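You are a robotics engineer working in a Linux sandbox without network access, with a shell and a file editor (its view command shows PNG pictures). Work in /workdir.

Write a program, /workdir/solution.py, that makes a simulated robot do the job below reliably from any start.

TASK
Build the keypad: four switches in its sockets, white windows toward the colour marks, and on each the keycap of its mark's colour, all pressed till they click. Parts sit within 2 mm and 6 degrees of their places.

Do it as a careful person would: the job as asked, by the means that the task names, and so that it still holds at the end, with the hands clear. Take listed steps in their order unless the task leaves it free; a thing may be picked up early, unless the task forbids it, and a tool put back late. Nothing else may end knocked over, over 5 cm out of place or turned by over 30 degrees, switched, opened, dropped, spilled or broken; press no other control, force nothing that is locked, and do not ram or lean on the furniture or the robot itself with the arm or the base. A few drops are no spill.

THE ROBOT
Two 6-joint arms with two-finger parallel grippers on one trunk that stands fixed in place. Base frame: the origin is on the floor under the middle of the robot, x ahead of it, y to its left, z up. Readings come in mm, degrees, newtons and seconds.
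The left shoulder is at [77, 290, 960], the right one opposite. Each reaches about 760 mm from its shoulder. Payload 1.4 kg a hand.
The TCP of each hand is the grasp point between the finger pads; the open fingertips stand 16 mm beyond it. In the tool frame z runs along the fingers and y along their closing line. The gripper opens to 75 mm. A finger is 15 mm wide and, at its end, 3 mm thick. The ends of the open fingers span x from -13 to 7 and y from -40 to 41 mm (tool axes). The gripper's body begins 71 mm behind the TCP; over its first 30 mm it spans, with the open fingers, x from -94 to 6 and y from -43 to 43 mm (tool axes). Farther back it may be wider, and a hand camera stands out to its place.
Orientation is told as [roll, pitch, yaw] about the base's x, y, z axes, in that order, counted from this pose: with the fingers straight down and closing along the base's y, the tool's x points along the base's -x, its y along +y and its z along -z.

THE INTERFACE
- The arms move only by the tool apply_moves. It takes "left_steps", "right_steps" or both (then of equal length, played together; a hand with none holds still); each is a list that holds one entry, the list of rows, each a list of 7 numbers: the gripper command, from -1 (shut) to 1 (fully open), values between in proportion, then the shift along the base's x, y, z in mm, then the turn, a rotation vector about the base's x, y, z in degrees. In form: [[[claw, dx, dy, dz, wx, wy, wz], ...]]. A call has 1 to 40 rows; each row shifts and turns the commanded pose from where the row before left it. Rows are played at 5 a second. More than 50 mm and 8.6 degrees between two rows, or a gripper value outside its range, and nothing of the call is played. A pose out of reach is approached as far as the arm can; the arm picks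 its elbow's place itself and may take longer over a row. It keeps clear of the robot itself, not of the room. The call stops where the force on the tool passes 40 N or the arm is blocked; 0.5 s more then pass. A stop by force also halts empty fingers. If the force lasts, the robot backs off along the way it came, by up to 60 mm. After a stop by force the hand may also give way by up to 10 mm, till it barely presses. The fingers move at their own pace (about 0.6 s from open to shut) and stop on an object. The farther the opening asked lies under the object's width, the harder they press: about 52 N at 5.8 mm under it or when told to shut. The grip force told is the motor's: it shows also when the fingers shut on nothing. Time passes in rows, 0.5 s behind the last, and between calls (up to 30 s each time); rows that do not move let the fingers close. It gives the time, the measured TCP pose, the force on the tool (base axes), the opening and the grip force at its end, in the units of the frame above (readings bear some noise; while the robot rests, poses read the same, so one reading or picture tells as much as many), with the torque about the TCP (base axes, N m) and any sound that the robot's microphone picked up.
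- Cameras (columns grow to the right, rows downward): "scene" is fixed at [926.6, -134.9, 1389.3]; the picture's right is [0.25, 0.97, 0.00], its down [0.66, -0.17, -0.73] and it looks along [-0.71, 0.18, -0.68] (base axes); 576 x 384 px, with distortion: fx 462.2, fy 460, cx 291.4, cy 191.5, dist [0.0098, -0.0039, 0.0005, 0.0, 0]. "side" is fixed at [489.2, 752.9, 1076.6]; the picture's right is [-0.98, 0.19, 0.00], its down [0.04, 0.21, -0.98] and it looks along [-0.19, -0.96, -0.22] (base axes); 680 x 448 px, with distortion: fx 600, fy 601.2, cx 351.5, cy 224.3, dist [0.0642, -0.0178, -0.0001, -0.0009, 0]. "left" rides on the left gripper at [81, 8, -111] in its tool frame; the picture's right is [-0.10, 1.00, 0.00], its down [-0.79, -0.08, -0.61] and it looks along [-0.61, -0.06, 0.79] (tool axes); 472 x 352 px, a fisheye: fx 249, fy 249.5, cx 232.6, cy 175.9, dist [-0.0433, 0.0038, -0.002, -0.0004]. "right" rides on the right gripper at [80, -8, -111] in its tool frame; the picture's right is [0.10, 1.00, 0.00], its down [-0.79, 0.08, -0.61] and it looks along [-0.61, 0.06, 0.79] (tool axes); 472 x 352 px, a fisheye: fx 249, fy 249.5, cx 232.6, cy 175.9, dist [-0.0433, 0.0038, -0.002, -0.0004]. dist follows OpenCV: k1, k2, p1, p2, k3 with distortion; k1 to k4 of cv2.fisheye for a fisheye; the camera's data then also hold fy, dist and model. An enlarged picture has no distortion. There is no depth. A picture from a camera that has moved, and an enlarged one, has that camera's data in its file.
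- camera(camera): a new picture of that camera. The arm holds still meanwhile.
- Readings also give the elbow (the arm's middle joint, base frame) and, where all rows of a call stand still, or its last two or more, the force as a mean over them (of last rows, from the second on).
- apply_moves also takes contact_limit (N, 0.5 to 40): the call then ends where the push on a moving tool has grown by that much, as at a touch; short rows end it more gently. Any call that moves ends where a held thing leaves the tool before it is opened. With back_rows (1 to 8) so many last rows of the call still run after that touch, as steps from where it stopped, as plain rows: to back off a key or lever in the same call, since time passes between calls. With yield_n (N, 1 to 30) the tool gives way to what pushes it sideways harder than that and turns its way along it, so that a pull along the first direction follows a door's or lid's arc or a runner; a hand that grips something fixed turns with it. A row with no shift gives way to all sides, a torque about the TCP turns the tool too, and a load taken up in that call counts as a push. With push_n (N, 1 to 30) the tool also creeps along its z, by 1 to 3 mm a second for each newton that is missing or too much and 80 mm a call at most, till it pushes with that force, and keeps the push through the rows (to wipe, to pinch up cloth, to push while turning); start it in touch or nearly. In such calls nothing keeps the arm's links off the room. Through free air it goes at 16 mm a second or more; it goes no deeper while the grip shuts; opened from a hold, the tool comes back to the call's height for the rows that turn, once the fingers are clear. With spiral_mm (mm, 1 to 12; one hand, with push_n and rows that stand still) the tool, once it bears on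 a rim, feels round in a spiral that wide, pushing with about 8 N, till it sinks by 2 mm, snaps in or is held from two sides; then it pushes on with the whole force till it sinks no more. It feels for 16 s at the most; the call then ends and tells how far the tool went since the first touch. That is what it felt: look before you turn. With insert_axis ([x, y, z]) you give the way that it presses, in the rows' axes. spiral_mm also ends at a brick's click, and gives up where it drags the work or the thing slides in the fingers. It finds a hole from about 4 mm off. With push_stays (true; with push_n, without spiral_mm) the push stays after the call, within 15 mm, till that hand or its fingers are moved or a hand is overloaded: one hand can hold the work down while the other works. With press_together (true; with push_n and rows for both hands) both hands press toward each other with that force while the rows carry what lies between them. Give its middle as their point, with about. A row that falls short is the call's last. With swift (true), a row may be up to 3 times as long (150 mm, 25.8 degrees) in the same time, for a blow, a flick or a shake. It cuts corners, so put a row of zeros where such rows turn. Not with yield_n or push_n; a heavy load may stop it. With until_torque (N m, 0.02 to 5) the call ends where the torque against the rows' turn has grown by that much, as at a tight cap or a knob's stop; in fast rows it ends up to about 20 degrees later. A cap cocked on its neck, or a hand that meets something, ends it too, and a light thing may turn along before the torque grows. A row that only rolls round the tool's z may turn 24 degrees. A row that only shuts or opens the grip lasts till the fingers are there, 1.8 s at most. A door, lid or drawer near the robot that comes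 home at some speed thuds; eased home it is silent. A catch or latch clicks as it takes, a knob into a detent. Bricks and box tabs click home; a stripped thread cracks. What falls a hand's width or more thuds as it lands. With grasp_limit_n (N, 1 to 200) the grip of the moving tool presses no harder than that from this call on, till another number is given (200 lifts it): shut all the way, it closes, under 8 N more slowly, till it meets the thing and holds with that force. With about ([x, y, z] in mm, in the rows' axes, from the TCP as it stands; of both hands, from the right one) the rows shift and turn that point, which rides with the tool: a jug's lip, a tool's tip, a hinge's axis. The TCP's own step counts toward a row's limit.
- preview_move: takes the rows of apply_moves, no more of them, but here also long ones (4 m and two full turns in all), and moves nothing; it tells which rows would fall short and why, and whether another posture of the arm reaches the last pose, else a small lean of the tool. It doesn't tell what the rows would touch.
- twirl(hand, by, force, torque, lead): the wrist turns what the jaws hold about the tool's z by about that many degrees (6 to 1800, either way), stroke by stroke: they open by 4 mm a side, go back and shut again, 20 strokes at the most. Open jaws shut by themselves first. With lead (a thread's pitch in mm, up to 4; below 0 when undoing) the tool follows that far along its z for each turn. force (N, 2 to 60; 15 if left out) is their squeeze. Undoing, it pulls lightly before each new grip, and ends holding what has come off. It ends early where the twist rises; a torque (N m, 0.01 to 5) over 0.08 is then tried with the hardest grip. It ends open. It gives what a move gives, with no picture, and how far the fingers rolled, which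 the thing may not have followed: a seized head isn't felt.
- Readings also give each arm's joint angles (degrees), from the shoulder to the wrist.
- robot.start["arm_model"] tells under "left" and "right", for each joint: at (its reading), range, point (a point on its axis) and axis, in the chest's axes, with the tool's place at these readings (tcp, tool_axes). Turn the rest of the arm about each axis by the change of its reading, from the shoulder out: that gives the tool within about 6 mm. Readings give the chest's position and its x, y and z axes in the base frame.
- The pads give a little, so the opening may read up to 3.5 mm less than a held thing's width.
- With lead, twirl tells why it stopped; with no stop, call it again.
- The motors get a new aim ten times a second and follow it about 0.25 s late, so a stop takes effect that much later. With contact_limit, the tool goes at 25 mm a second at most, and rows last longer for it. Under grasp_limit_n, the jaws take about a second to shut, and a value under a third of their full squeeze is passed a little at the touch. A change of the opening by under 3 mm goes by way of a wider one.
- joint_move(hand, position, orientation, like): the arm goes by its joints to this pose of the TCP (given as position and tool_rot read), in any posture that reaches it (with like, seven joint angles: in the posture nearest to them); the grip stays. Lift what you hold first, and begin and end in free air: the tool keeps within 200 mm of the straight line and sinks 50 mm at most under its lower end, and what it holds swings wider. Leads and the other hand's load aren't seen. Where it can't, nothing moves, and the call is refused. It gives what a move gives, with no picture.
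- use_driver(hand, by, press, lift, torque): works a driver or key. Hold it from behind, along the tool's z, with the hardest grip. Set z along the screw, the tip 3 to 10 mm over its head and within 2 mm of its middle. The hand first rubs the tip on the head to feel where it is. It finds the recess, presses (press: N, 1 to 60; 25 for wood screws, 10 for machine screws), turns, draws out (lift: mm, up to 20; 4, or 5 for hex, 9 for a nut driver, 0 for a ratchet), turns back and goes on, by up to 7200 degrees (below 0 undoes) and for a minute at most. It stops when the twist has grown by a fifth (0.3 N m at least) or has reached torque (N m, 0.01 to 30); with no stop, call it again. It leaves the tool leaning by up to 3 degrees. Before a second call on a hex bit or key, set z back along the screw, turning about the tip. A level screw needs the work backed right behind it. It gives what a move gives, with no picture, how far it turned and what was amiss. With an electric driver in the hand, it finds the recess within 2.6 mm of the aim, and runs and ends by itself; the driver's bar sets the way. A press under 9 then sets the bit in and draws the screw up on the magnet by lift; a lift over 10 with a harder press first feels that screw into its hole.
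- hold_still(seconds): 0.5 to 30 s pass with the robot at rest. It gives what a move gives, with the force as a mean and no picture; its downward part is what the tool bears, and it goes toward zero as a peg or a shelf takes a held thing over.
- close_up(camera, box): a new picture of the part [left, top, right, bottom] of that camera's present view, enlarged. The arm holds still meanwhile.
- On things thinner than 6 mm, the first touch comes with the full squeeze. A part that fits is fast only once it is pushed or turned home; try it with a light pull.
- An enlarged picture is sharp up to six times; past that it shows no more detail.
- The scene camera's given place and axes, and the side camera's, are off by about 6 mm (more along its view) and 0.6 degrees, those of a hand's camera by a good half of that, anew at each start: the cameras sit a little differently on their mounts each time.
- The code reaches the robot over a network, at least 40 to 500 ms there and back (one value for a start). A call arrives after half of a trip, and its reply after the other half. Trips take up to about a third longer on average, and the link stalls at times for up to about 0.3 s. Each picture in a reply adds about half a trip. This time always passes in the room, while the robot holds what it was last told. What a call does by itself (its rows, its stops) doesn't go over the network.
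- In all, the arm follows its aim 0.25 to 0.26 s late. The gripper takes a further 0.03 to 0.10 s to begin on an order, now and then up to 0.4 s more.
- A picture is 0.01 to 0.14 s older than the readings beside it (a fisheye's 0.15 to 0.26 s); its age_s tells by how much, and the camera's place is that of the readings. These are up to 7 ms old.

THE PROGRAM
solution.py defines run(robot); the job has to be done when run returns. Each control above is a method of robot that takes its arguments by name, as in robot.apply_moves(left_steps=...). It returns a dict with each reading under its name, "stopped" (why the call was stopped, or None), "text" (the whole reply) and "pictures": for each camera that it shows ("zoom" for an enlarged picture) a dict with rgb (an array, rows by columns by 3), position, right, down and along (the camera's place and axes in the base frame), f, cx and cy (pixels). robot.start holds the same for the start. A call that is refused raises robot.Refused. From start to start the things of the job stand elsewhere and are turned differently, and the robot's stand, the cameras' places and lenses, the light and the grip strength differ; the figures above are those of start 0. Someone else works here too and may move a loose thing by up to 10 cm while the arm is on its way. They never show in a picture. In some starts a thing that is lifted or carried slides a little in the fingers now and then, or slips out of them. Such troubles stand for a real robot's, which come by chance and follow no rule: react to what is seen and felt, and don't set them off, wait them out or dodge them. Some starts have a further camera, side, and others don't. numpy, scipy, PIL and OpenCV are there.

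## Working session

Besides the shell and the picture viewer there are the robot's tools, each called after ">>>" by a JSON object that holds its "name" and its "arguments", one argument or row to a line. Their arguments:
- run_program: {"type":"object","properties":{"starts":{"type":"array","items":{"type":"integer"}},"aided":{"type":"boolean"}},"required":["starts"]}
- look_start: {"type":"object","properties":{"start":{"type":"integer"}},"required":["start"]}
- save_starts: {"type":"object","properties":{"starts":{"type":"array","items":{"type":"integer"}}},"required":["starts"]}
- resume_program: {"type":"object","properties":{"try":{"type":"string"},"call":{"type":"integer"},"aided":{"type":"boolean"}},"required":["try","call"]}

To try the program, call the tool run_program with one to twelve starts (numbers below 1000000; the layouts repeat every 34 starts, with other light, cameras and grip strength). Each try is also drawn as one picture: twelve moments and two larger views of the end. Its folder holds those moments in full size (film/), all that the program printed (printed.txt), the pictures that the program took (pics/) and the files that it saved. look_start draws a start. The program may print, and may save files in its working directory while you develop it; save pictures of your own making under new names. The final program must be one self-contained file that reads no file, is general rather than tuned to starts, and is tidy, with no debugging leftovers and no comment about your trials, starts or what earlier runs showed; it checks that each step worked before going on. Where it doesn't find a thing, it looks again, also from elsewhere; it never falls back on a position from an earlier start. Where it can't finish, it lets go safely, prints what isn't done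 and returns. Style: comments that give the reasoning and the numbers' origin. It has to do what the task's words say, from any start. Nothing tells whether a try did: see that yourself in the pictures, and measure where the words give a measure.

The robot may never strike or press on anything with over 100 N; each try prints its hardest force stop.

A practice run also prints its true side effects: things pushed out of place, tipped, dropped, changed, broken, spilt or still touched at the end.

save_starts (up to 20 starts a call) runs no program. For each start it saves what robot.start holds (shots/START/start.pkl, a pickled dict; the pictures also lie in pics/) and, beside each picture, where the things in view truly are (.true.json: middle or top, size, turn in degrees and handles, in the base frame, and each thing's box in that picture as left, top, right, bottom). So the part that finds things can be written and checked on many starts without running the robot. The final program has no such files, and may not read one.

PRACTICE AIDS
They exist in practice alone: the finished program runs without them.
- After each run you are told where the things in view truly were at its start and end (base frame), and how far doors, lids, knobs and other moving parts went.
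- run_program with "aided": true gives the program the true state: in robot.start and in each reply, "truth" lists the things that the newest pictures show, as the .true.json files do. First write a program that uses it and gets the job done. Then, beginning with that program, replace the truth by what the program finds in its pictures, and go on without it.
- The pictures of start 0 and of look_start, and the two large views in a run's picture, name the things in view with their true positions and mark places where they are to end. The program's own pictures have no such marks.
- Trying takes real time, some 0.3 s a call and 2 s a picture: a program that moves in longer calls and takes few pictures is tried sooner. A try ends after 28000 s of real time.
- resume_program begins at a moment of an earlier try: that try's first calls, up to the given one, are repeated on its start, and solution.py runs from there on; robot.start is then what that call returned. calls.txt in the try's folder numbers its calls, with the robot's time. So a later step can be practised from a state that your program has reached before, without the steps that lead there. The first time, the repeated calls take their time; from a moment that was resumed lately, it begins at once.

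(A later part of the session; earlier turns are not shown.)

>>> {"name": "run_program", "arguments": {
  "starts": [2,4,5,8,9,11,17,33]
}}

```text
start 2: the program crashed; ended at 13 s after 10 calls; force stops 0; side effects: none; picture: runs/008_start2/film.png
truly, at the start (base frame, mm): keypad case middle [464.0, 18.0, 759.0], turned -37.0 degrees; key switch middle [382.0, 62.0, 759.0], turned -154.0 degrees; key switch middle [632.0, 55.0, 759.0], turned -176.0 degrees; key switch middle [378.0, 200.0, 759.0], turned -86.0 degrees; key switch middle [442.0, 139.0, 758.0], turned -70.0 degrees; green keycap middle [559.0, 111.0, 755.0], turned -135.0 degrees; red keycap middle [376.0, 111.0, 755.0], turned 170.0 degrees; blue keycap middle [303.0, 109.0, 755.0], turned -50.0 degrees; yellow keycap middle [422.0, 213.0, 755.0], turned 175.0 degrees; red circuit board middle [484.0, 315.0, 753.0], turned -45.0 degrees; antistatic brush middle [546.0, 229.0, 758.0], turned -37.0 degrees; switch holder middle [501.0, 69.0, 754.0], turned -45.0 degrees; test key middle [538.0, 504.0, 768.0], slid to -0.0 (shut 0.0, open 2.0); parts tray middle [648.0, 146.0, 758.0], turned -45.0 degrees; tweezer leg middle [240.0, 578.0, 755.0], turned to -0.0 degrees (shut 0.0, open 4.0); pair of tweezers middle [234.0, 589.0, 755.0], turned -89.0 degrees
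truly, at the end (base frame, mm): keypad case middle [464.0, 18.0, 759.0], turned -37.0 degrees; key switch middle [382.0, 62.0, 759.0], turned -154.0 degrees; key switch middle [632.0, 55.0, 759.0], turned -176.0 degrees; key switch middle [378.0, 200.0, 759.0], turned -86.0 degrees; key switch middle [442.0, 139.0, 758.0], turned -70.0 degrees; green keycap middle [559.0, 111.0, 755.0], turned -135.0 degrees; red keycap middle [376.0, 111.0, 755.0], turned 170.0 degrees; blue keycap middle [303.0, 109.0, 755.0], turned -50.0 degrees; yellow keycap middle [422.0, 213.0, 755.0], turned 175.0 degrees; red circuit board middle [484.0, 315.0, 753.0], turned -45.0 degrees; antistatic brush middle [546.0, 229.0, 758.0], turned -37.0 degrees; tweezer leg middle [240.0, 578.0, 755.0], turned to -0.0 degrees (shut 0.0, open 4.0); pair of tweezers middle [234.0, 589.0, 755.0], turned -89.0 degrees; switch holder middle [501.0, 69.0, 754.0], turned -45.0 degrees; test key middle [538.0, 504.0, 768.0], slid to -0.0 (shut 0.0, open 2.0); battery tester middle [539.0, 539.0, 759.0], turned -45.0 degrees
truly, parts that move: test key slides from 0 (shut) to 2 (open) mm: -0 at the start, -0 to -0 on the way, -0 at the end; tweezer leg turns from 0 (shut) to 4 (open) degrees: -0 at the start, -0 to -0 on the way, -0 at the end; heat key slides from 0 (shut) to 2 (open) mm: -0 at the start, -0 to -0 on the way, -0 at the end
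OFF t 9.3 p [434.3 177.1 950. ] p-cmd [-16.96  47.69  34.06] rot-cmd [-0.74 -1.86  6.6 ] F [-5.2, 1.4, -1.9] op 75.0 0.0
ght_opening: 75.0
right_gripper_force: 0.0
right_joint angles: [1.9, 2.5, 0.0, 100.8, 76.7, 90.4, 1.9]
right_elbow: [92.2, -298.9, 1224.2]
left joints allow a turn about the tool's z of: [120.0, -120.0]
chest position: [0.2, 0.0, 959.9]
chest axes: [[1.0, 0.0, 0.0], [0.0, 1.0, 0.0], [0.0, 0.0, 1.0]]
Traceback (most recent call last):
  File "solution.py", line 120, in run
    x.travel('right',tool([450,-70,900],25,-5),1); x.zoom('right',[116,0,356,170],'over')
    ~~~~~~~~^^^^^^^^^^^^^^^^^^^^^^^^^^^^^^^^^^^^^
  File "solution.py", line 99, in travel
    k=s.K[h]; q0=k.ik(s.M(h)); q1=k.ik(M); n=int(max(2,np.ceil(abs(q1-q0).max()/6))); P=[]
                                                                   ~~^~~
TypeError: unsupported operand type(s) for -: 'NoneType' and 'float'

start 4: the program crashed; ended at 16 s after 10 calls; force stops 0; side effects: none; picture: runs/008_start4/film.png
truly, at the start (base frame, mm): keypad case middle [488.0, 37.0, 759.0], turned -111.0 degrees; key switch middle [409.0, 120.0, 759.0], turned -91.0 degrees; key switch middle [579.0, 186.0, 759.0], turned 110.0 degrees; key switch middle [563.0, 1.0, 759.0], turned 10.0 degrees; key switch middle [605.0, 154.0, 759.0], turned 152.0 degrees; green keycap middle [536.0, 205.0, 755.0], turned -35.0 degrees; red keycap middle [438.0, 209.0, 755.0], turned 146.0 degrees; blue keycap middle [650.0, 104.0, 755.0], turned -24.0 degrees; yellow keycap middle [419.0, 271.0, 755.0], turned 76.0 degrees; red circuit board middle [520.0, 350.0, 753.0], turned -45.0 degrees; switch holder middle [536.0, 105.0, 754.0], turned -45.0 degrees; antistatic brush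 middle [581.0, 265.0, 758.0], turned -37.0 degrees
truly, at the end (base frame, mm): keypad case middle [488.0, 37.0, 759.0], turned -111.0 degrees; key switch middle [409.0, 120.0, 759.0], turned -91.0 degrees; key switch middle [579.0, 186.0, 759.0], turned 110.0 degrees; key switch middle [563.0, 1.0, 759.0], turned 10.0 degrees; key switch middle [605.0, 154.0, 759.0], turned 152.0 degrees; green keycap middle [536.0, 205.0, 755.0], turned -35.0 degrees; red keycap middle [438.0, 209.0, 755.0], turned 146.0 degrees; blue keycap middle [650.0, 104.0, 755.0], turned -24.0 degrees; yellow keycap middle [419.0, 271.0, 755.0], turned 76.0 degrees; red circuit board middle [520.0, 350.0, 753.0], turned -45.0 degrees; antistatic brush middle [581.0, 265.0, 758.0], turned -37.0 degrees; switch holder middle [536.0, 105.0, 754.0], turned -45.0 degrees; pair of tweezers middle [269.0, 625.0, 755.0], turned -89.0 degrees; tweezer leg middle [275.0, 613.0, 755.0], turned to -0.0 degrees (shut 0.0, open 4.0); test key middle [573.0, 540.0, 768.0], slid to -0.0 (shut 0.0, open 2.0); inner frame middle [308.0, 672.0, 757.0], turned -78.0 degrees
truly, parts that move: tweezer leg turns from 0 (shut) to 4 (open) degrees: -0 at the start, -0 to -0 on the way, -0 at the end; test key slides from 0 (shut) to 2 (open) mm: -0 at the start, -0 to -0 on the way, -0 at the end; heat key slides from 0 (shut) to 2 (open) mm: -0 at the start, -0 to -0 on the way, -0 at the end
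OFF t 11.5 p [432.2 177.5 950.7] p-cmd [-19.06  48.09  34.76] rot-cmd [-0.63 -1.04  6.32] F [-3.3, 1.3, -1.5] op 74.9 0.0
ht_opening: 74.9
right_gripper_force: 0.1
right_joint angles: [2.3, 2.5, 0.0, 100.6, 76.6, 90.5, 2.3]
right_elbow: [92.0, -299.0, 1224.1]
left joints allow a turn about the tool's z of: [120.0, -120.0]
chest position: [-0.3, 0.1, 960.1]
chest axes: [[1.0, 0.0, 0.0], [0.0, 1.0, 0.0], [0.0, 0.0, 1.0]]
Traceback (most recent call last):
  File "solution.py", line 120, in run
    x.travel('right',tool([450,-70,900],25,-5),1); x.zoom('right',[116,0,356,170],'over')
    ~~~~~~~~^^^^^^^^^^^^^^^^^^^^^^^^^^^^^^^^^^^^^
  File "solution.py", line 99, in travel
    k=s.K[h]; q0=k.ik(s.M(h)); q1=k.ik(M); n=int(max(2,np.ceil(abs(q1-q0).max()/6))); P=[]
                                                                   ~~^~~
TypeError: unsupported operand type(s) for -: 'NoneType' and 'float'

start 5: the program crashed; ended at 13 s after 10 calls; force stops 0; side effects: none; picture: runs/008_start5/film.png
truly, at the start (base frame, mm): keypad case middle [444.0, 7.0, 759.0], turned -104.0 degrees; key switch middle [483.0, 222.0, 759.0], turned 37.0 degrees; key switch middle [565.0, -19.0, 758.0], turned 100.0 degrees; key switch middle [372.0, 155.0, 759.0], turned -155.0 degrees; key switch middle [527.0, -87.0, 759.0], turned -153.0 degrees; green keycap middle [506.0, 82.0, 755.0], turned 157.0 degrees; red keycap middle [472.0, 137.0, 755.0], turned -168.0 degrees; blue keycap middle [397.0, 183.0, 755.0], turned 129.0 degrees; yellow keycap middle [601.0, 90.0, 755.0], turned 86.0 degrees; red circuit board middle [520.0, 280.0, 753.0], turned -45.0 degrees; antistatic brush middle [581.0, 194.0, 758.0], turned -37.0 degrees; switch holder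 middle [582.0, 16.0, 754.0], turned -61.0 degrees
truly, at the end (base frame, mm): keypad case middle [444.0, 7.0, 759.0], turned -104.0 degrees; key switch middle [483.0, 222.0, 759.0], turned 37.0 degrees; key switch middle [565.0, -19.0, 758.0], turned 100.0 degrees; key switch middle [372.0, 155.0, 759.0], turned -155.0 degrees; key switch middle [527.0, -87.0, 759.0], turned -153.0 degrees; green keycap middle [506.0, 82.0, 755.0], turned 157.0 degrees; red keycap middle [472.0, 137.0, 755.0], turned -168.0 degrees; blue keycap middle [397.0, 183.0, 755.0], turned 129.0 degrees; yellow keycap middle [601.0, 90.0, 755.0], turned 86.0 degrees; red circuit board middle [520.0, 280.0, 753.0], turned -45.0 degrees; pair of tweezers middle [269.0, 554.0, 755.0], turned -89.0 degrees; tweezer leg middle [275.0, 542.0, 755.0], turned to -0.0 degrees (shut 0.0, open 4.0); inner frame middle [308.0, 601.0, 757.0], turned -78.0 degrees; antistatic brush middle [581.0, 194.0, 758.0], turned -37.0 degrees; test key middle [573.0, 469.0, 768.0], slid to -0.0 (shut 0.0, open 2.0); swivel cap middle [269.0, 621.0, 758.0], turned to -0.0 degrees (shut 0.0, open 360.0)
truly, parts that move: tweezer leg turns from 0 (shut) to 4 (open) degrees: -0 at the start, -0 to -0 on the way, -0 at the end; test key slides from 0 (shut) to 2 (open) mm: -0 at the start, -0 to -0 on the way, -0 at the end; swivel cap turns from 0 (shut) to 360 (open) degrees: -0 at the start, -0 to -0 on the way, -0 at the end; heat key slides from 0 (shut) to 2 (open) mm: -0 at the start, -0 to -0 on the way, -0 at the end
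OFF t 9.4 p [433.4 177.4 950.3] p-cmd [-17.86  47.99  34.36] rot-cmd [-0.5  -1.52  6.19] F [-9.9, 3.9, -3.5] op 75.1 0.1
ght_opening: 75.1
right_gripper_force: 0.1
right_joint angles: [1.9, 2.7, 0.0, 100.2, 77.1, 90.3, 1.9]
right_elbow: [92.9, -299.0, 1224.1]
left joints allow a turn about the tool's z of: [120.0, -120.0]
chest position: [0.0, 0.0, 959.9]
chest axes: [[1.0, 0.0, 0.0], [0.0, 1.0, 0.0], [0.0, 0.0, 1.0]]
Traceback (most recent call last):
  File "solution.py", line 120, in run
    x.travel('right',tool([450,-70,900],25,-5),1); x.zoom('right',[116,0,356,170],'over')
    ~~~~~~~~^^^^^^^^^^^^^^^^^^^^^^^^^^^^^^^^^^^^^
  File "solution.py", line 99, in travel
    k=s.K[h]; q0=k.ik(s.M(h)); q1=k.ik(M); n=int(max(2,np.ceil(abs(q1-q0).max()/6))); P=[]
                                                                   ~~^~~
TypeError: unsupported operand type(s) for -: 'NoneType' and 'float'

start 8: the program crashed; ended at 12 s after 10 calls; force stops 0; side effects: none; picture: runs/008_start8/film.png
truly, at the start (base frame, mm): keypad case middle [466.0, -99.0, 759.0], turned -120.0 degrees; key switch middle [329.0, 166.0, 759.0], turned -99.0 degrees; key switch middle [222.0, 142.0, 759.0], turned 88.0 degrees; key switch middle [546.0, 82.0, 759.0], turned 5.0 degrees; key switch middle [566.0, 47.0, 759.0], turned 164.0 degrees; green keycap middle [360.0, 54.0, 755.0], turned 171.0 degrees; red keycap middle [402.0, -57.0, 755.0], turned -19.0 degrees; blue keycap middle [445.0, -27.0, 755.0], turned 41.0 degrees; yellow keycap middle [357.0, -4.0, 755.0], turned -87.0 degrees; switch holder middle [465.0, 34.0, 754.0], turned -45.0 degrees; antistatic brush middle [510.0, 194.0, 758.0], turned -37.0 degrees; red circuit board middle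 [449.0, 279.0, 753.0], turned -45.0 degrees; parts tray middle [613.0, 111.0, 758.0], turned -45.0 degrees; heat key middle [651.0, 179.0, 770.0], slid to -0.0 (shut 0.0, open 2.0); screen warmer middle [645.0, 292.0, 761.0], turned -45.0 degrees
truly, at the end (base frame, mm): keypad case middle [466.0, -99.0, 759.0], turned -120.0 degrees; key switch middle [329.0, 166.0, 759.0], turned -99.0 degrees; key switch middle [222.0, 142.0, 759.0], turned 88.0 degrees; key switch middle [546.0, 82.0, 759.0], turned 5.0 degrees; key switch middle [566.0, 47.0, 759.0], turned 164.0 degrees; green keycap middle [360.0, 54.0, 755.0], turned 171.0 degrees; red keycap middle [402.0, -57.0, 755.0], turned -19.0 degrees; blue keycap middle [445.0, -27.0, 755.0], turned 41.0 degrees; yellow keycap middle [357.0, -4.0, 755.0], turned -87.0 degrees; red circuit board middle [449.0, 279.0, 753.0], turned -45.0 degrees; antistatic brush middle [510.0, 194.0, 758.0], turned -37.0 degrees; test key middle [503.0, 469.0, 768.0], slid to -0.0 (shut 0.0, open 2.0); tweezer leg middle [205.0, 542.0, 755.0], turned to -0.0 degrees (shut 0.0, open 4.0); pair of tweezers middle [198.0, 554.0, 755.0], turned -89.0 degrees; battery tester middle [503.0, 504.0, 759.0], turned -45.0 degrees; switch holder middle [465.0, 34.0, 754.0], turned -45.0 degrees
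truly, parts that move: heat key slides from 0 (shut) to 2 (open) mm: -0 at the start, -0 to -0 on the way, -0 at the end; test key slides from 0 (shut) to 2 (open) mm: -0 at the start, -0 to -0 on the way, -0 at the end; tweezer leg turns from 0 (shut) to 4 (open) degrees: -0 at the start, -0 to -0 on the way, -0 at the end
OFF t 9.3 p [432.9 177.7 951.3] p-cmd [-18.36  48.29  35.36] rot-cmd [-0.84 -1.82  6.31] F [-7.5, 2.5, -1.6] op 75.0 0.1
ht_opening: 75.0
right_gripper_force: 0.1
right_joint angles: [2.0, 2.6, 0.0, 100.7, 76.9, 90.2, 2.0]
right_elbow: [92.0, -298.9, 1224.0]
left joints allow a turn about the tool's z of: [120.0, -120.0]
chest position: [0.0, -0.0, 960.0]
chest axes: [[1.0, 0.0, 0.0], [0.0, 1.0, 0.0], [0.0, 0.0, 1.0]]
Traceback (most recent call last):
  File "solution.py", line 120, in run
    x.travel('right',tool([450,-70,900],25,-5),1); x.zoom('right',[116,0,356,170],'over')
    ~~~~~~~~^^^^^^^^^^^^^^^^^^^^^^^^^^^^^^^^^^^^^
  File "solution.py", line 99, in travel
    k=s.K[h]; q0=k.ik(s.M(h)); q1=k.ik(M); n=int(max(2,np.ceil(abs(q1-q0).max()/6))); P=[]
                                                                   ~~^~~
TypeError: unsupported operand type(s) for -: 'NoneType' and 'float'

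start 9: the program crashed; ended at 13 s after 10 calls; force stops 0; side effects: none; picture: runs/008_start9/film.png
truly, at the start (base frame, mm): keypad case middle [516.0, 49.0, 759.0], turned -80.0 degrees; key switch middle [342.0, -21.0, 759.0], turned -36.0 degrees; key switch middle [394.0, -129.0, 759.0], turned 85.0 degrees; key switch middle [392.0, -72.0, 759.0], turned -38.0 degrees; key switch middle [395.0, -21.0, 759.0], turned -58.0 degrees; green keycap middle [349.0, -63.0, 755.0], turned 3.0 degrees; red keycap middle [347.0, 104.0, 755.0], turned 94.0 degrees; blue keycap middle [538.0, -72.0, 755.0], turned -117.0 degrees; yellow keycap middle [359.0, 61.0, 755.0], turned 27.0 degrees; switch holder middle [453.0, -55.0, 754.0], turned -90.0 degrees; red circuit board middle [615.0, 130.0, 753.0], turned -90.0 degrees; parts tray middle [612.0, -105.0, 758.0], turned -90.0 degrees; antistatic brush middle [598.0, 26.0, 758.0], turned -82.0 degrees; heat key middle [687.0, -84.0, 770.0], slid to -0.0 (shut 0.0, open 2.0)
truly, at the end (base frame, mm): keypad case middle [516.0, 49.0, 759.0], turned -80.0 degrees; key switch middle [342.0, -21.0, 759.0], turned -36.0 degrees; key switch middle [394.0, -129.0, 759.0], turned 85.0 degrees; key switch middle [392.0, -72.0, 759.0], turned -38.0 degrees; key switch middle [395.0, -21.0, 759.0], turned -58.0 degrees; green keycap middle [349.0, -63.0, 755.0], turned 3.0 degrees; red keycap middle [347.0, 104.0, 755.0], turned 94.0 degrees; blue keycap middle [538.0, -72.0, 755.0], turned -117.0 degrees; yellow keycap middle [359.0, 61.0, 755.0], turned 27.0 degrees; switch holder middle [453.0, -55.0, 754.0], turned -90.0 degrees; red circuit board middle [615.0, 130.0, 753.0], turned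 -90.0 degrees; parts tray middle [612.0, -105.0, 758.0], turned -90.0 degrees; pair of tweezers middle [632.0, 501.0, 755.0], turned -134.0 degrees; tweezer leg middle [628.0, 488.0, 755.0], turned to -0.0 degrees (shut 0.0, open 4.0)
truly, parts that move: heat key slides from 0 (shut) to 2 (open) mm: -0 at the start, -0 to -0 on the way, -0 at the end; tweezer leg turns from 0 (shut) to 4 (open) degrees: -0 at the start, -0 to -0 on the way, -0 at the end
OFF t 9.2 p [429.6 185.4 957.1] p-cmd [-21.66  55.99  41.16] rot-cmd [-0.61 -2.12  7.49] F [-4.9, 2.4, -1.1] op 75.1 0.1
ght_opening: 75.1
right_gripper_force: 0.1
right_joint angles: [2.2, 2.4, 0.0, 100.6, 76.7, 90.4, 2.1]
right_elbow: [91.1, -299.0, 1223.8]
left joints allow a turn about the tool's z of: [120.0, -120.0]
chest position: [0.0, 0.1, 960.1]
chest axes: [[1.0, 0.0, 0.0], [0.0, 1.0, 0.0], [0.0, 0.0, 1.0]]
Traceback (most recent call last):
  File "solution.py", line 120, in run
    x.travel('right',tool([450,-70,900],25,-5),1); x.zoom('right',[116,0,356,170],'over')
    ~~~~~~~~^^^^^^^^^^^^^^^^^^^^^^^^^^^^^^^^^^^^^
  File "solution.py", line 99, in travel
    k=s.K[h]; q0=k.ik(s.M(h)); q1=k.ik(M); n=int(max(2,np.ceil(abs(q1-q0).max()/6))); P=[]
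                                                                   ~~^~~
TypeError: unsupported operand type(s) for -: 'NoneType' and 'float'

start 11: the program crashed; ended at 11 s after 10 calls; force stops 0; side effects: none; picture: runs/008_start11/film.png
truly, at the start (base frame, mm): keypad case middle [489.0, -80.0, 759.0], turned -92.0 degrees; key switch middle [639.0, -30.0, 759.0], turned -22.0 degrees; key switch middle [603.0, -125.0, 759.0], turned -67.0 degrees; key switch middle [415.0, -24.0, 759.0], turned -21.0 degrees; key switch middle [521.0, 96.0, 759.0], turned -122.0 degrees; green keycap middle [600.0, -28.0, 755.0], turned 19.0 degrees; red keycap middle [483.0, 115.0, 755.0], turned 170.0 degrees; blue keycap middle [566.0, 115.0, 755.0], turned -70.0 degrees; yellow keycap middle [500.0, 37.0, 755.0], turned -98.0 degrees; switch holder middle [553.0, -55.0, 754.0], turned -90.0 degrees
truly, at the end (base frame, mm): keypad case middle [489.0, -80.0, 759.0], turned -92.0 degrees; key switch middle [639.0, -30.0, 759.0], turned -22.0 degrees; key switch middle [603.0, -125.0, 759.0], turned -67.0 degrees; key switch middle [415.0, -24.0, 759.0], turned -21.0 degrees; key switch middle [521.0, 96.0, 759.0], turned -122.0 degrees; green keycap middle [600.0, -28.0, 755.0], turned 19.0 degrees; red keycap middle [483.0, 115.0, 755.0], turned 170.0 degrees; blue keycap middle [566.0, 115.0, 755.0], turned -70.0 degrees; yellow keycap middle [500.0, 37.0, 755.0], turned -98.0 degrees; switch holder middle [553.0, -55.0, 754.0], turned -90.0 degrees
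OFF t 8.4 p [429.3 185.  957.2] p-cmd [-21.96  55.59  41.26] rot-cmd [-0.69 -1.77  7.4 ] F [-4.5, 0.9, -0.3] op 75.0 0.0
t_opening: 75.0
right_gripper_force: 0.2
right_joint angles: [1.9, 2.8, 0.0, 100.2, 76.9, 90.2, 2.1]
right_elbow: [93.1, -299.0, 1224.1]
left joints allow a turn about the tool's z of: [120.0, -120.0]
chest position: [-0.1, -0.0, 959.9]
chest axes: [[1.0, 0.0, 0.0], [0.0, 1.0, 0.0], [0.0, 0.0, 1.0]]
Traceback (most recent call last):
  File "solution.py", line 120, in run
    x.travel('right',tool([450,-70,900],25,-5),1); x.zoom('right',[116,0,356,170],'over')
    ~~~~~~~~^^^^^^^^^^^^^^^^^^^^^^^^^^^^^^^^^^^^^
  File "solution.py", line 99, in travel
    k=s.K[h]; q0=k.ik(s.M(h)); q1=k.ik(M); n=int(max(2,np.ceil(abs(q1-q0).max()/6))); P=[]
                                                                   ~~^~~
TypeError: unsupported operand type(s) for -: 'NoneType' and 'float'

start 17: the program crashed; ended at 14 s after 10 calls; force stops 0; side effects: none; picture: runs/008_start17/film.png
truly, at the start (base frame, mm): keypad case middle [575.0, 37.0, 759.0], turned 72.0 degrees; key switch middle [413.0, -27.0, 759.0], turned -50.0 degrees; key switch middle [509.0, -58.0, 759.0], turned -69.0 degrees; key switch middle [354.0, 8.0, 759.0], turned 34.0 degrees; key switch middle [464.0, 49.0, 759.0], turned -22.0 degrees; green keycap middle [434.0, 83.0, 755.0], turned 166.0 degrees; red keycap middle [320.0, -43.0, 755.0], turned 170.0 degrees; blue keycap middle [277.0, -63.0, 755.0], turned 22.0 degrees; yellow keycap middle [462.0, -107.0, 755.0], turned 55.0 degrees; switch holder middle [423.0, -76.0, 754.0], turned -135.0 degrees; parts tray middle [500.0, -224.0, 758.0], turned -135.0 degrees; antistatic brush middle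 [583.0, -122.0, 758.0], turned -127.0 degrees; heat key middle [568.0, -262.0, 770.0], slid to -0.0 (shut 0.0, open 2.0)
truly, at the end (base frame, mm): keypad case middle [575.0, 37.0, 759.0], turned 72.0 degrees; key switch middle [413.0, -27.0, 759.0], turned -50.0 degrees; key switch middle [509.0, -58.0, 759.0], turned -69.0 degrees; key switch middle [354.0, 8.0, 759.0], turned 34.0 degrees; key switch middle [464.0, 49.0, 759.0], turned -22.0 degrees; green keycap middle [434.0, 83.0, 755.0], turned 166.0 degrees; red keycap middle [320.0, -43.0, 755.0], turned 170.0 degrees; blue keycap middle [277.0, -63.0, 755.0], turned 22.0 degrees; yellow keycap middle [462.0, -107.0, 755.0], turned 55.0 degrees; parts tray middle [500.0, -224.0, 758.0], turned -135.0 degrees; switch holder middle [423.0, -76.0, 754.0], turned -135.0 degrees; heat key middle [568.0, -262.0, 770.0], slid to -0.0 (shut 0.0, open 2.0); antistatic brush middle [583.0, -122.0, 758.0], turned -127.0 degrees; screen warmer middle [681.0, -256.0, 761.0], turned -135.0 degrees
truly, parts that move: heat key slides from 0 (shut) to 2 (open) mm: -0 at the start, -0 to -0 on the way, -0 at the end
OFF t 10.0 p [438.2 171.  943.5] p-cmd [-13.06  41.59  27.56] rot-cmd [-0.51 -1.52  5.49] F [-5.1, 2.0, -2.5] op 75.0 0.0
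ght_opening: 75.0
right_gripper_force: 0.0
right_joint angles: [2.1, 2.5, 0.0, 101.0, 76.7, 90.1, 2.1]
right_elbow: [91.1, -299.0, 1223.8]
left joints allow a turn about the tool's z of: [120.0, -120.0]
chest position: [0.1, 0.1, 960.0]
chest axes: [[1.0, 0.0, 0.0], [0.0, 1.0, 0.0], [0.0, 0.0, 1.0]]
Traceback (most recent call last):
  File "solution.py", line 120, in run
    x.travel('right',tool([450,-70,900],25,-5),1); x.zoom('right',[116,0,356,170],'over')
    ~~~~~~~~^^^^^^^^^^^^^^^^^^^^^^^^^^^^^^^^^^^^^
  File "solution.py", line 99, in travel
    k=s.K[h]; q0=k.ik(s.M(h)); q1=k.ik(M); n=int(max(2,np.ceil(abs(q1-q0).max()/6))); P=[]
                                                                   ~~^~~
TypeError: unsupported operand type(s) for -: 'NoneType' and 'float'

start 33: the program crashed; ended at 15 s after 10 calls; force stops 0; side effects: none; picture: runs/008_start33/film.png
truly, at the start (base frame, mm): keypad case middle [497.0, 51.0, 759.0], turned -45.0 degrees; key switch middle [465.0, 288.0, 759.0], turned -136.0 degrees; key switch middle [377.0, 151.0, 759.0], turned -113.0 degrees; key switch middle [584.0, 171.0, 759.0], turned 71.0 degrees; key switch middle [436.0, 122.0, 759.0], turned -93.0 degrees; green keycap middle [454.0, 10.0, 755.0], turned 146.0 degrees; red keycap middle [491.0, 207.0, 755.0], turned -138.0 degrees; blue keycap middle [563.0, -10.0, 755.0], turned -75.0 degrees; yellow keycap middle [415.0, 169.0, 755.0], turned -91.0 degrees; red circuit board middle [520.0, 350.0, 753.0], turned -45.0 degrees; antistatic brush middle [581.0, 264.0, 758.0], turned -37.0 degrees; switch holder middle [536.0, 105.0, 754.0], turned -45.0 degrees; tweezer leg middle [275.0, 613.0, 755.0], turned to -0.0 degrees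 (shut 0.0, open 4.0); pair of tweezers middle [269.0, 625.0, 755.0], turned -89.0 degrees; test key middle [573.0, 540.0, 768.0], slid to -0.0 (shut 0.0, open 2.0); battery tester middle [574.0, 574.0, 759.0], turned -45.0 degrees
truly, at the end (base frame, mm): keypad case middle [497.0, 51.0, 759.0], turned -45.0 degrees; key switch middle [465.0, 288.0, 759.0], turned -136.0 degrees; key switch middle [377.0, 151.0, 759.0], turned -113.0 degrees; key switch middle [584.0, 171.0, 759.0], turned 71.0 degrees; key switch middle [436.0, 122.0, 759.0], turned -93.0 degrees; green keycap middle [454.0, 10.0, 755.0], turned 146.0 degrees; red keycap middle [491.0, 207.0, 755.0], turned -138.0 degrees; blue keycap middle [563.0, -10.0, 755.0], turned -75.0 degrees; yellow keycap middle [415.0, 169.0, 755.0], turned -91.0 degrees; red circuit board middle [520.0, 350.0, 753.0], turned -45.0 degrees; antistatic brush middle [581.0, 264.0, 758.0], turned -37.0 degrees; switch holder middle [536.0, 105.0, 754.0], turned -45.0 degrees; pair of tweezers middle [269.0, 625.0, 755.0], turned -89.0 degrees; tweezer leg middle [275.0, 613.0, 755.0], turned to -0.0 degrees (shut 0.0, open 4.0); test key middle [573.0, 540.0, 768.0], slid to -0.0 (shut 0.0, open 2.0); inner frame middle [308.0, 672.0, 757.0], turned -78.0 degrees
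truly, parts that move: tweezer leg turns from 0 (shut) to 4 (open) degrees: -0 at the start, -0 to -0 on the way, -0 at the end; test key slides from 0 (shut) to 2 (open) mm: -0 at the start, -0 to -0 on the way, -0 at the end; heat key slides from 0 (shut) to 2 (open) mm: -0 at the start, -0 to -0 on the way, -0 at the end
OFF t 10.7 p [446.7 173.4 947.9] p-cmd [-4.56 43.99 31.96] rot-cmd [-1.8  -4.77  6.39] F [0.4, -0.2, -0.3] op 74.9 0.1
ght_opening: 74.9
right_gripper_force: 0.1
right_joint angles: [2.0, 2.7, 0.0, 100.6, 76.7, 90.3, 2.2]
right_elbow: [92.0, -299.1, 1223.9]
left joints allow a turn about the tool's z of: [120.0, -120.0]
chest position: [0.1, 0.1, 959.8]
chest axes: [[1.0, 0.0, 0.0], [0.0, 1.0, 0.0], [0.0, 0.0, 1.0]]
OFF t 14.4 p [286.7 294.2 989.4] p-cmd [-13.3   4.2   3.4] rot-cmd [ 0.2   3.3  -0.11] F [2.8, -0.2, 1.1] op 74.9 0.0
ght_opening: 74.9
right_gripper_force: 0.1
right_joint angles: [2.0, 2.7, 0.0, 100.6, 76.7, 90.3, 2.2]
right_elbow: [92.0, -299.1, 1223.9]
left joints allow a turn about the tool's z of: [120.0, -120.0]
chest position: [0.1, 0.1, 959.8]
chest axes: [[1.0, 0.0, 0.0], [0.0, 1.0, 0.0], [0.0, 0.0, 1.0]]
Traceback (most recent call last):
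  File "solution.py", line 120, in run
    x.travel('right',tool([450,-70,900],25,-5),1); x.zoom('right',[116,0,356,170],'over')
    ~~~~~~~~^^^^^^^^^^^^^^^^^^^^^^^^^^^^^^^^^^^^^
  File "solution.py", line 99, in travel
    k=s.K[h]; q0=k.ik(s.M(h)); q1=k.ik(M); n=int(max(2,np.ceil(abs(q1-q0).max()/6))); P=[]
                                                                   ~~^~~
TypeError: unsupported operand type(s) for -: 'NoneType' and 'float'
```

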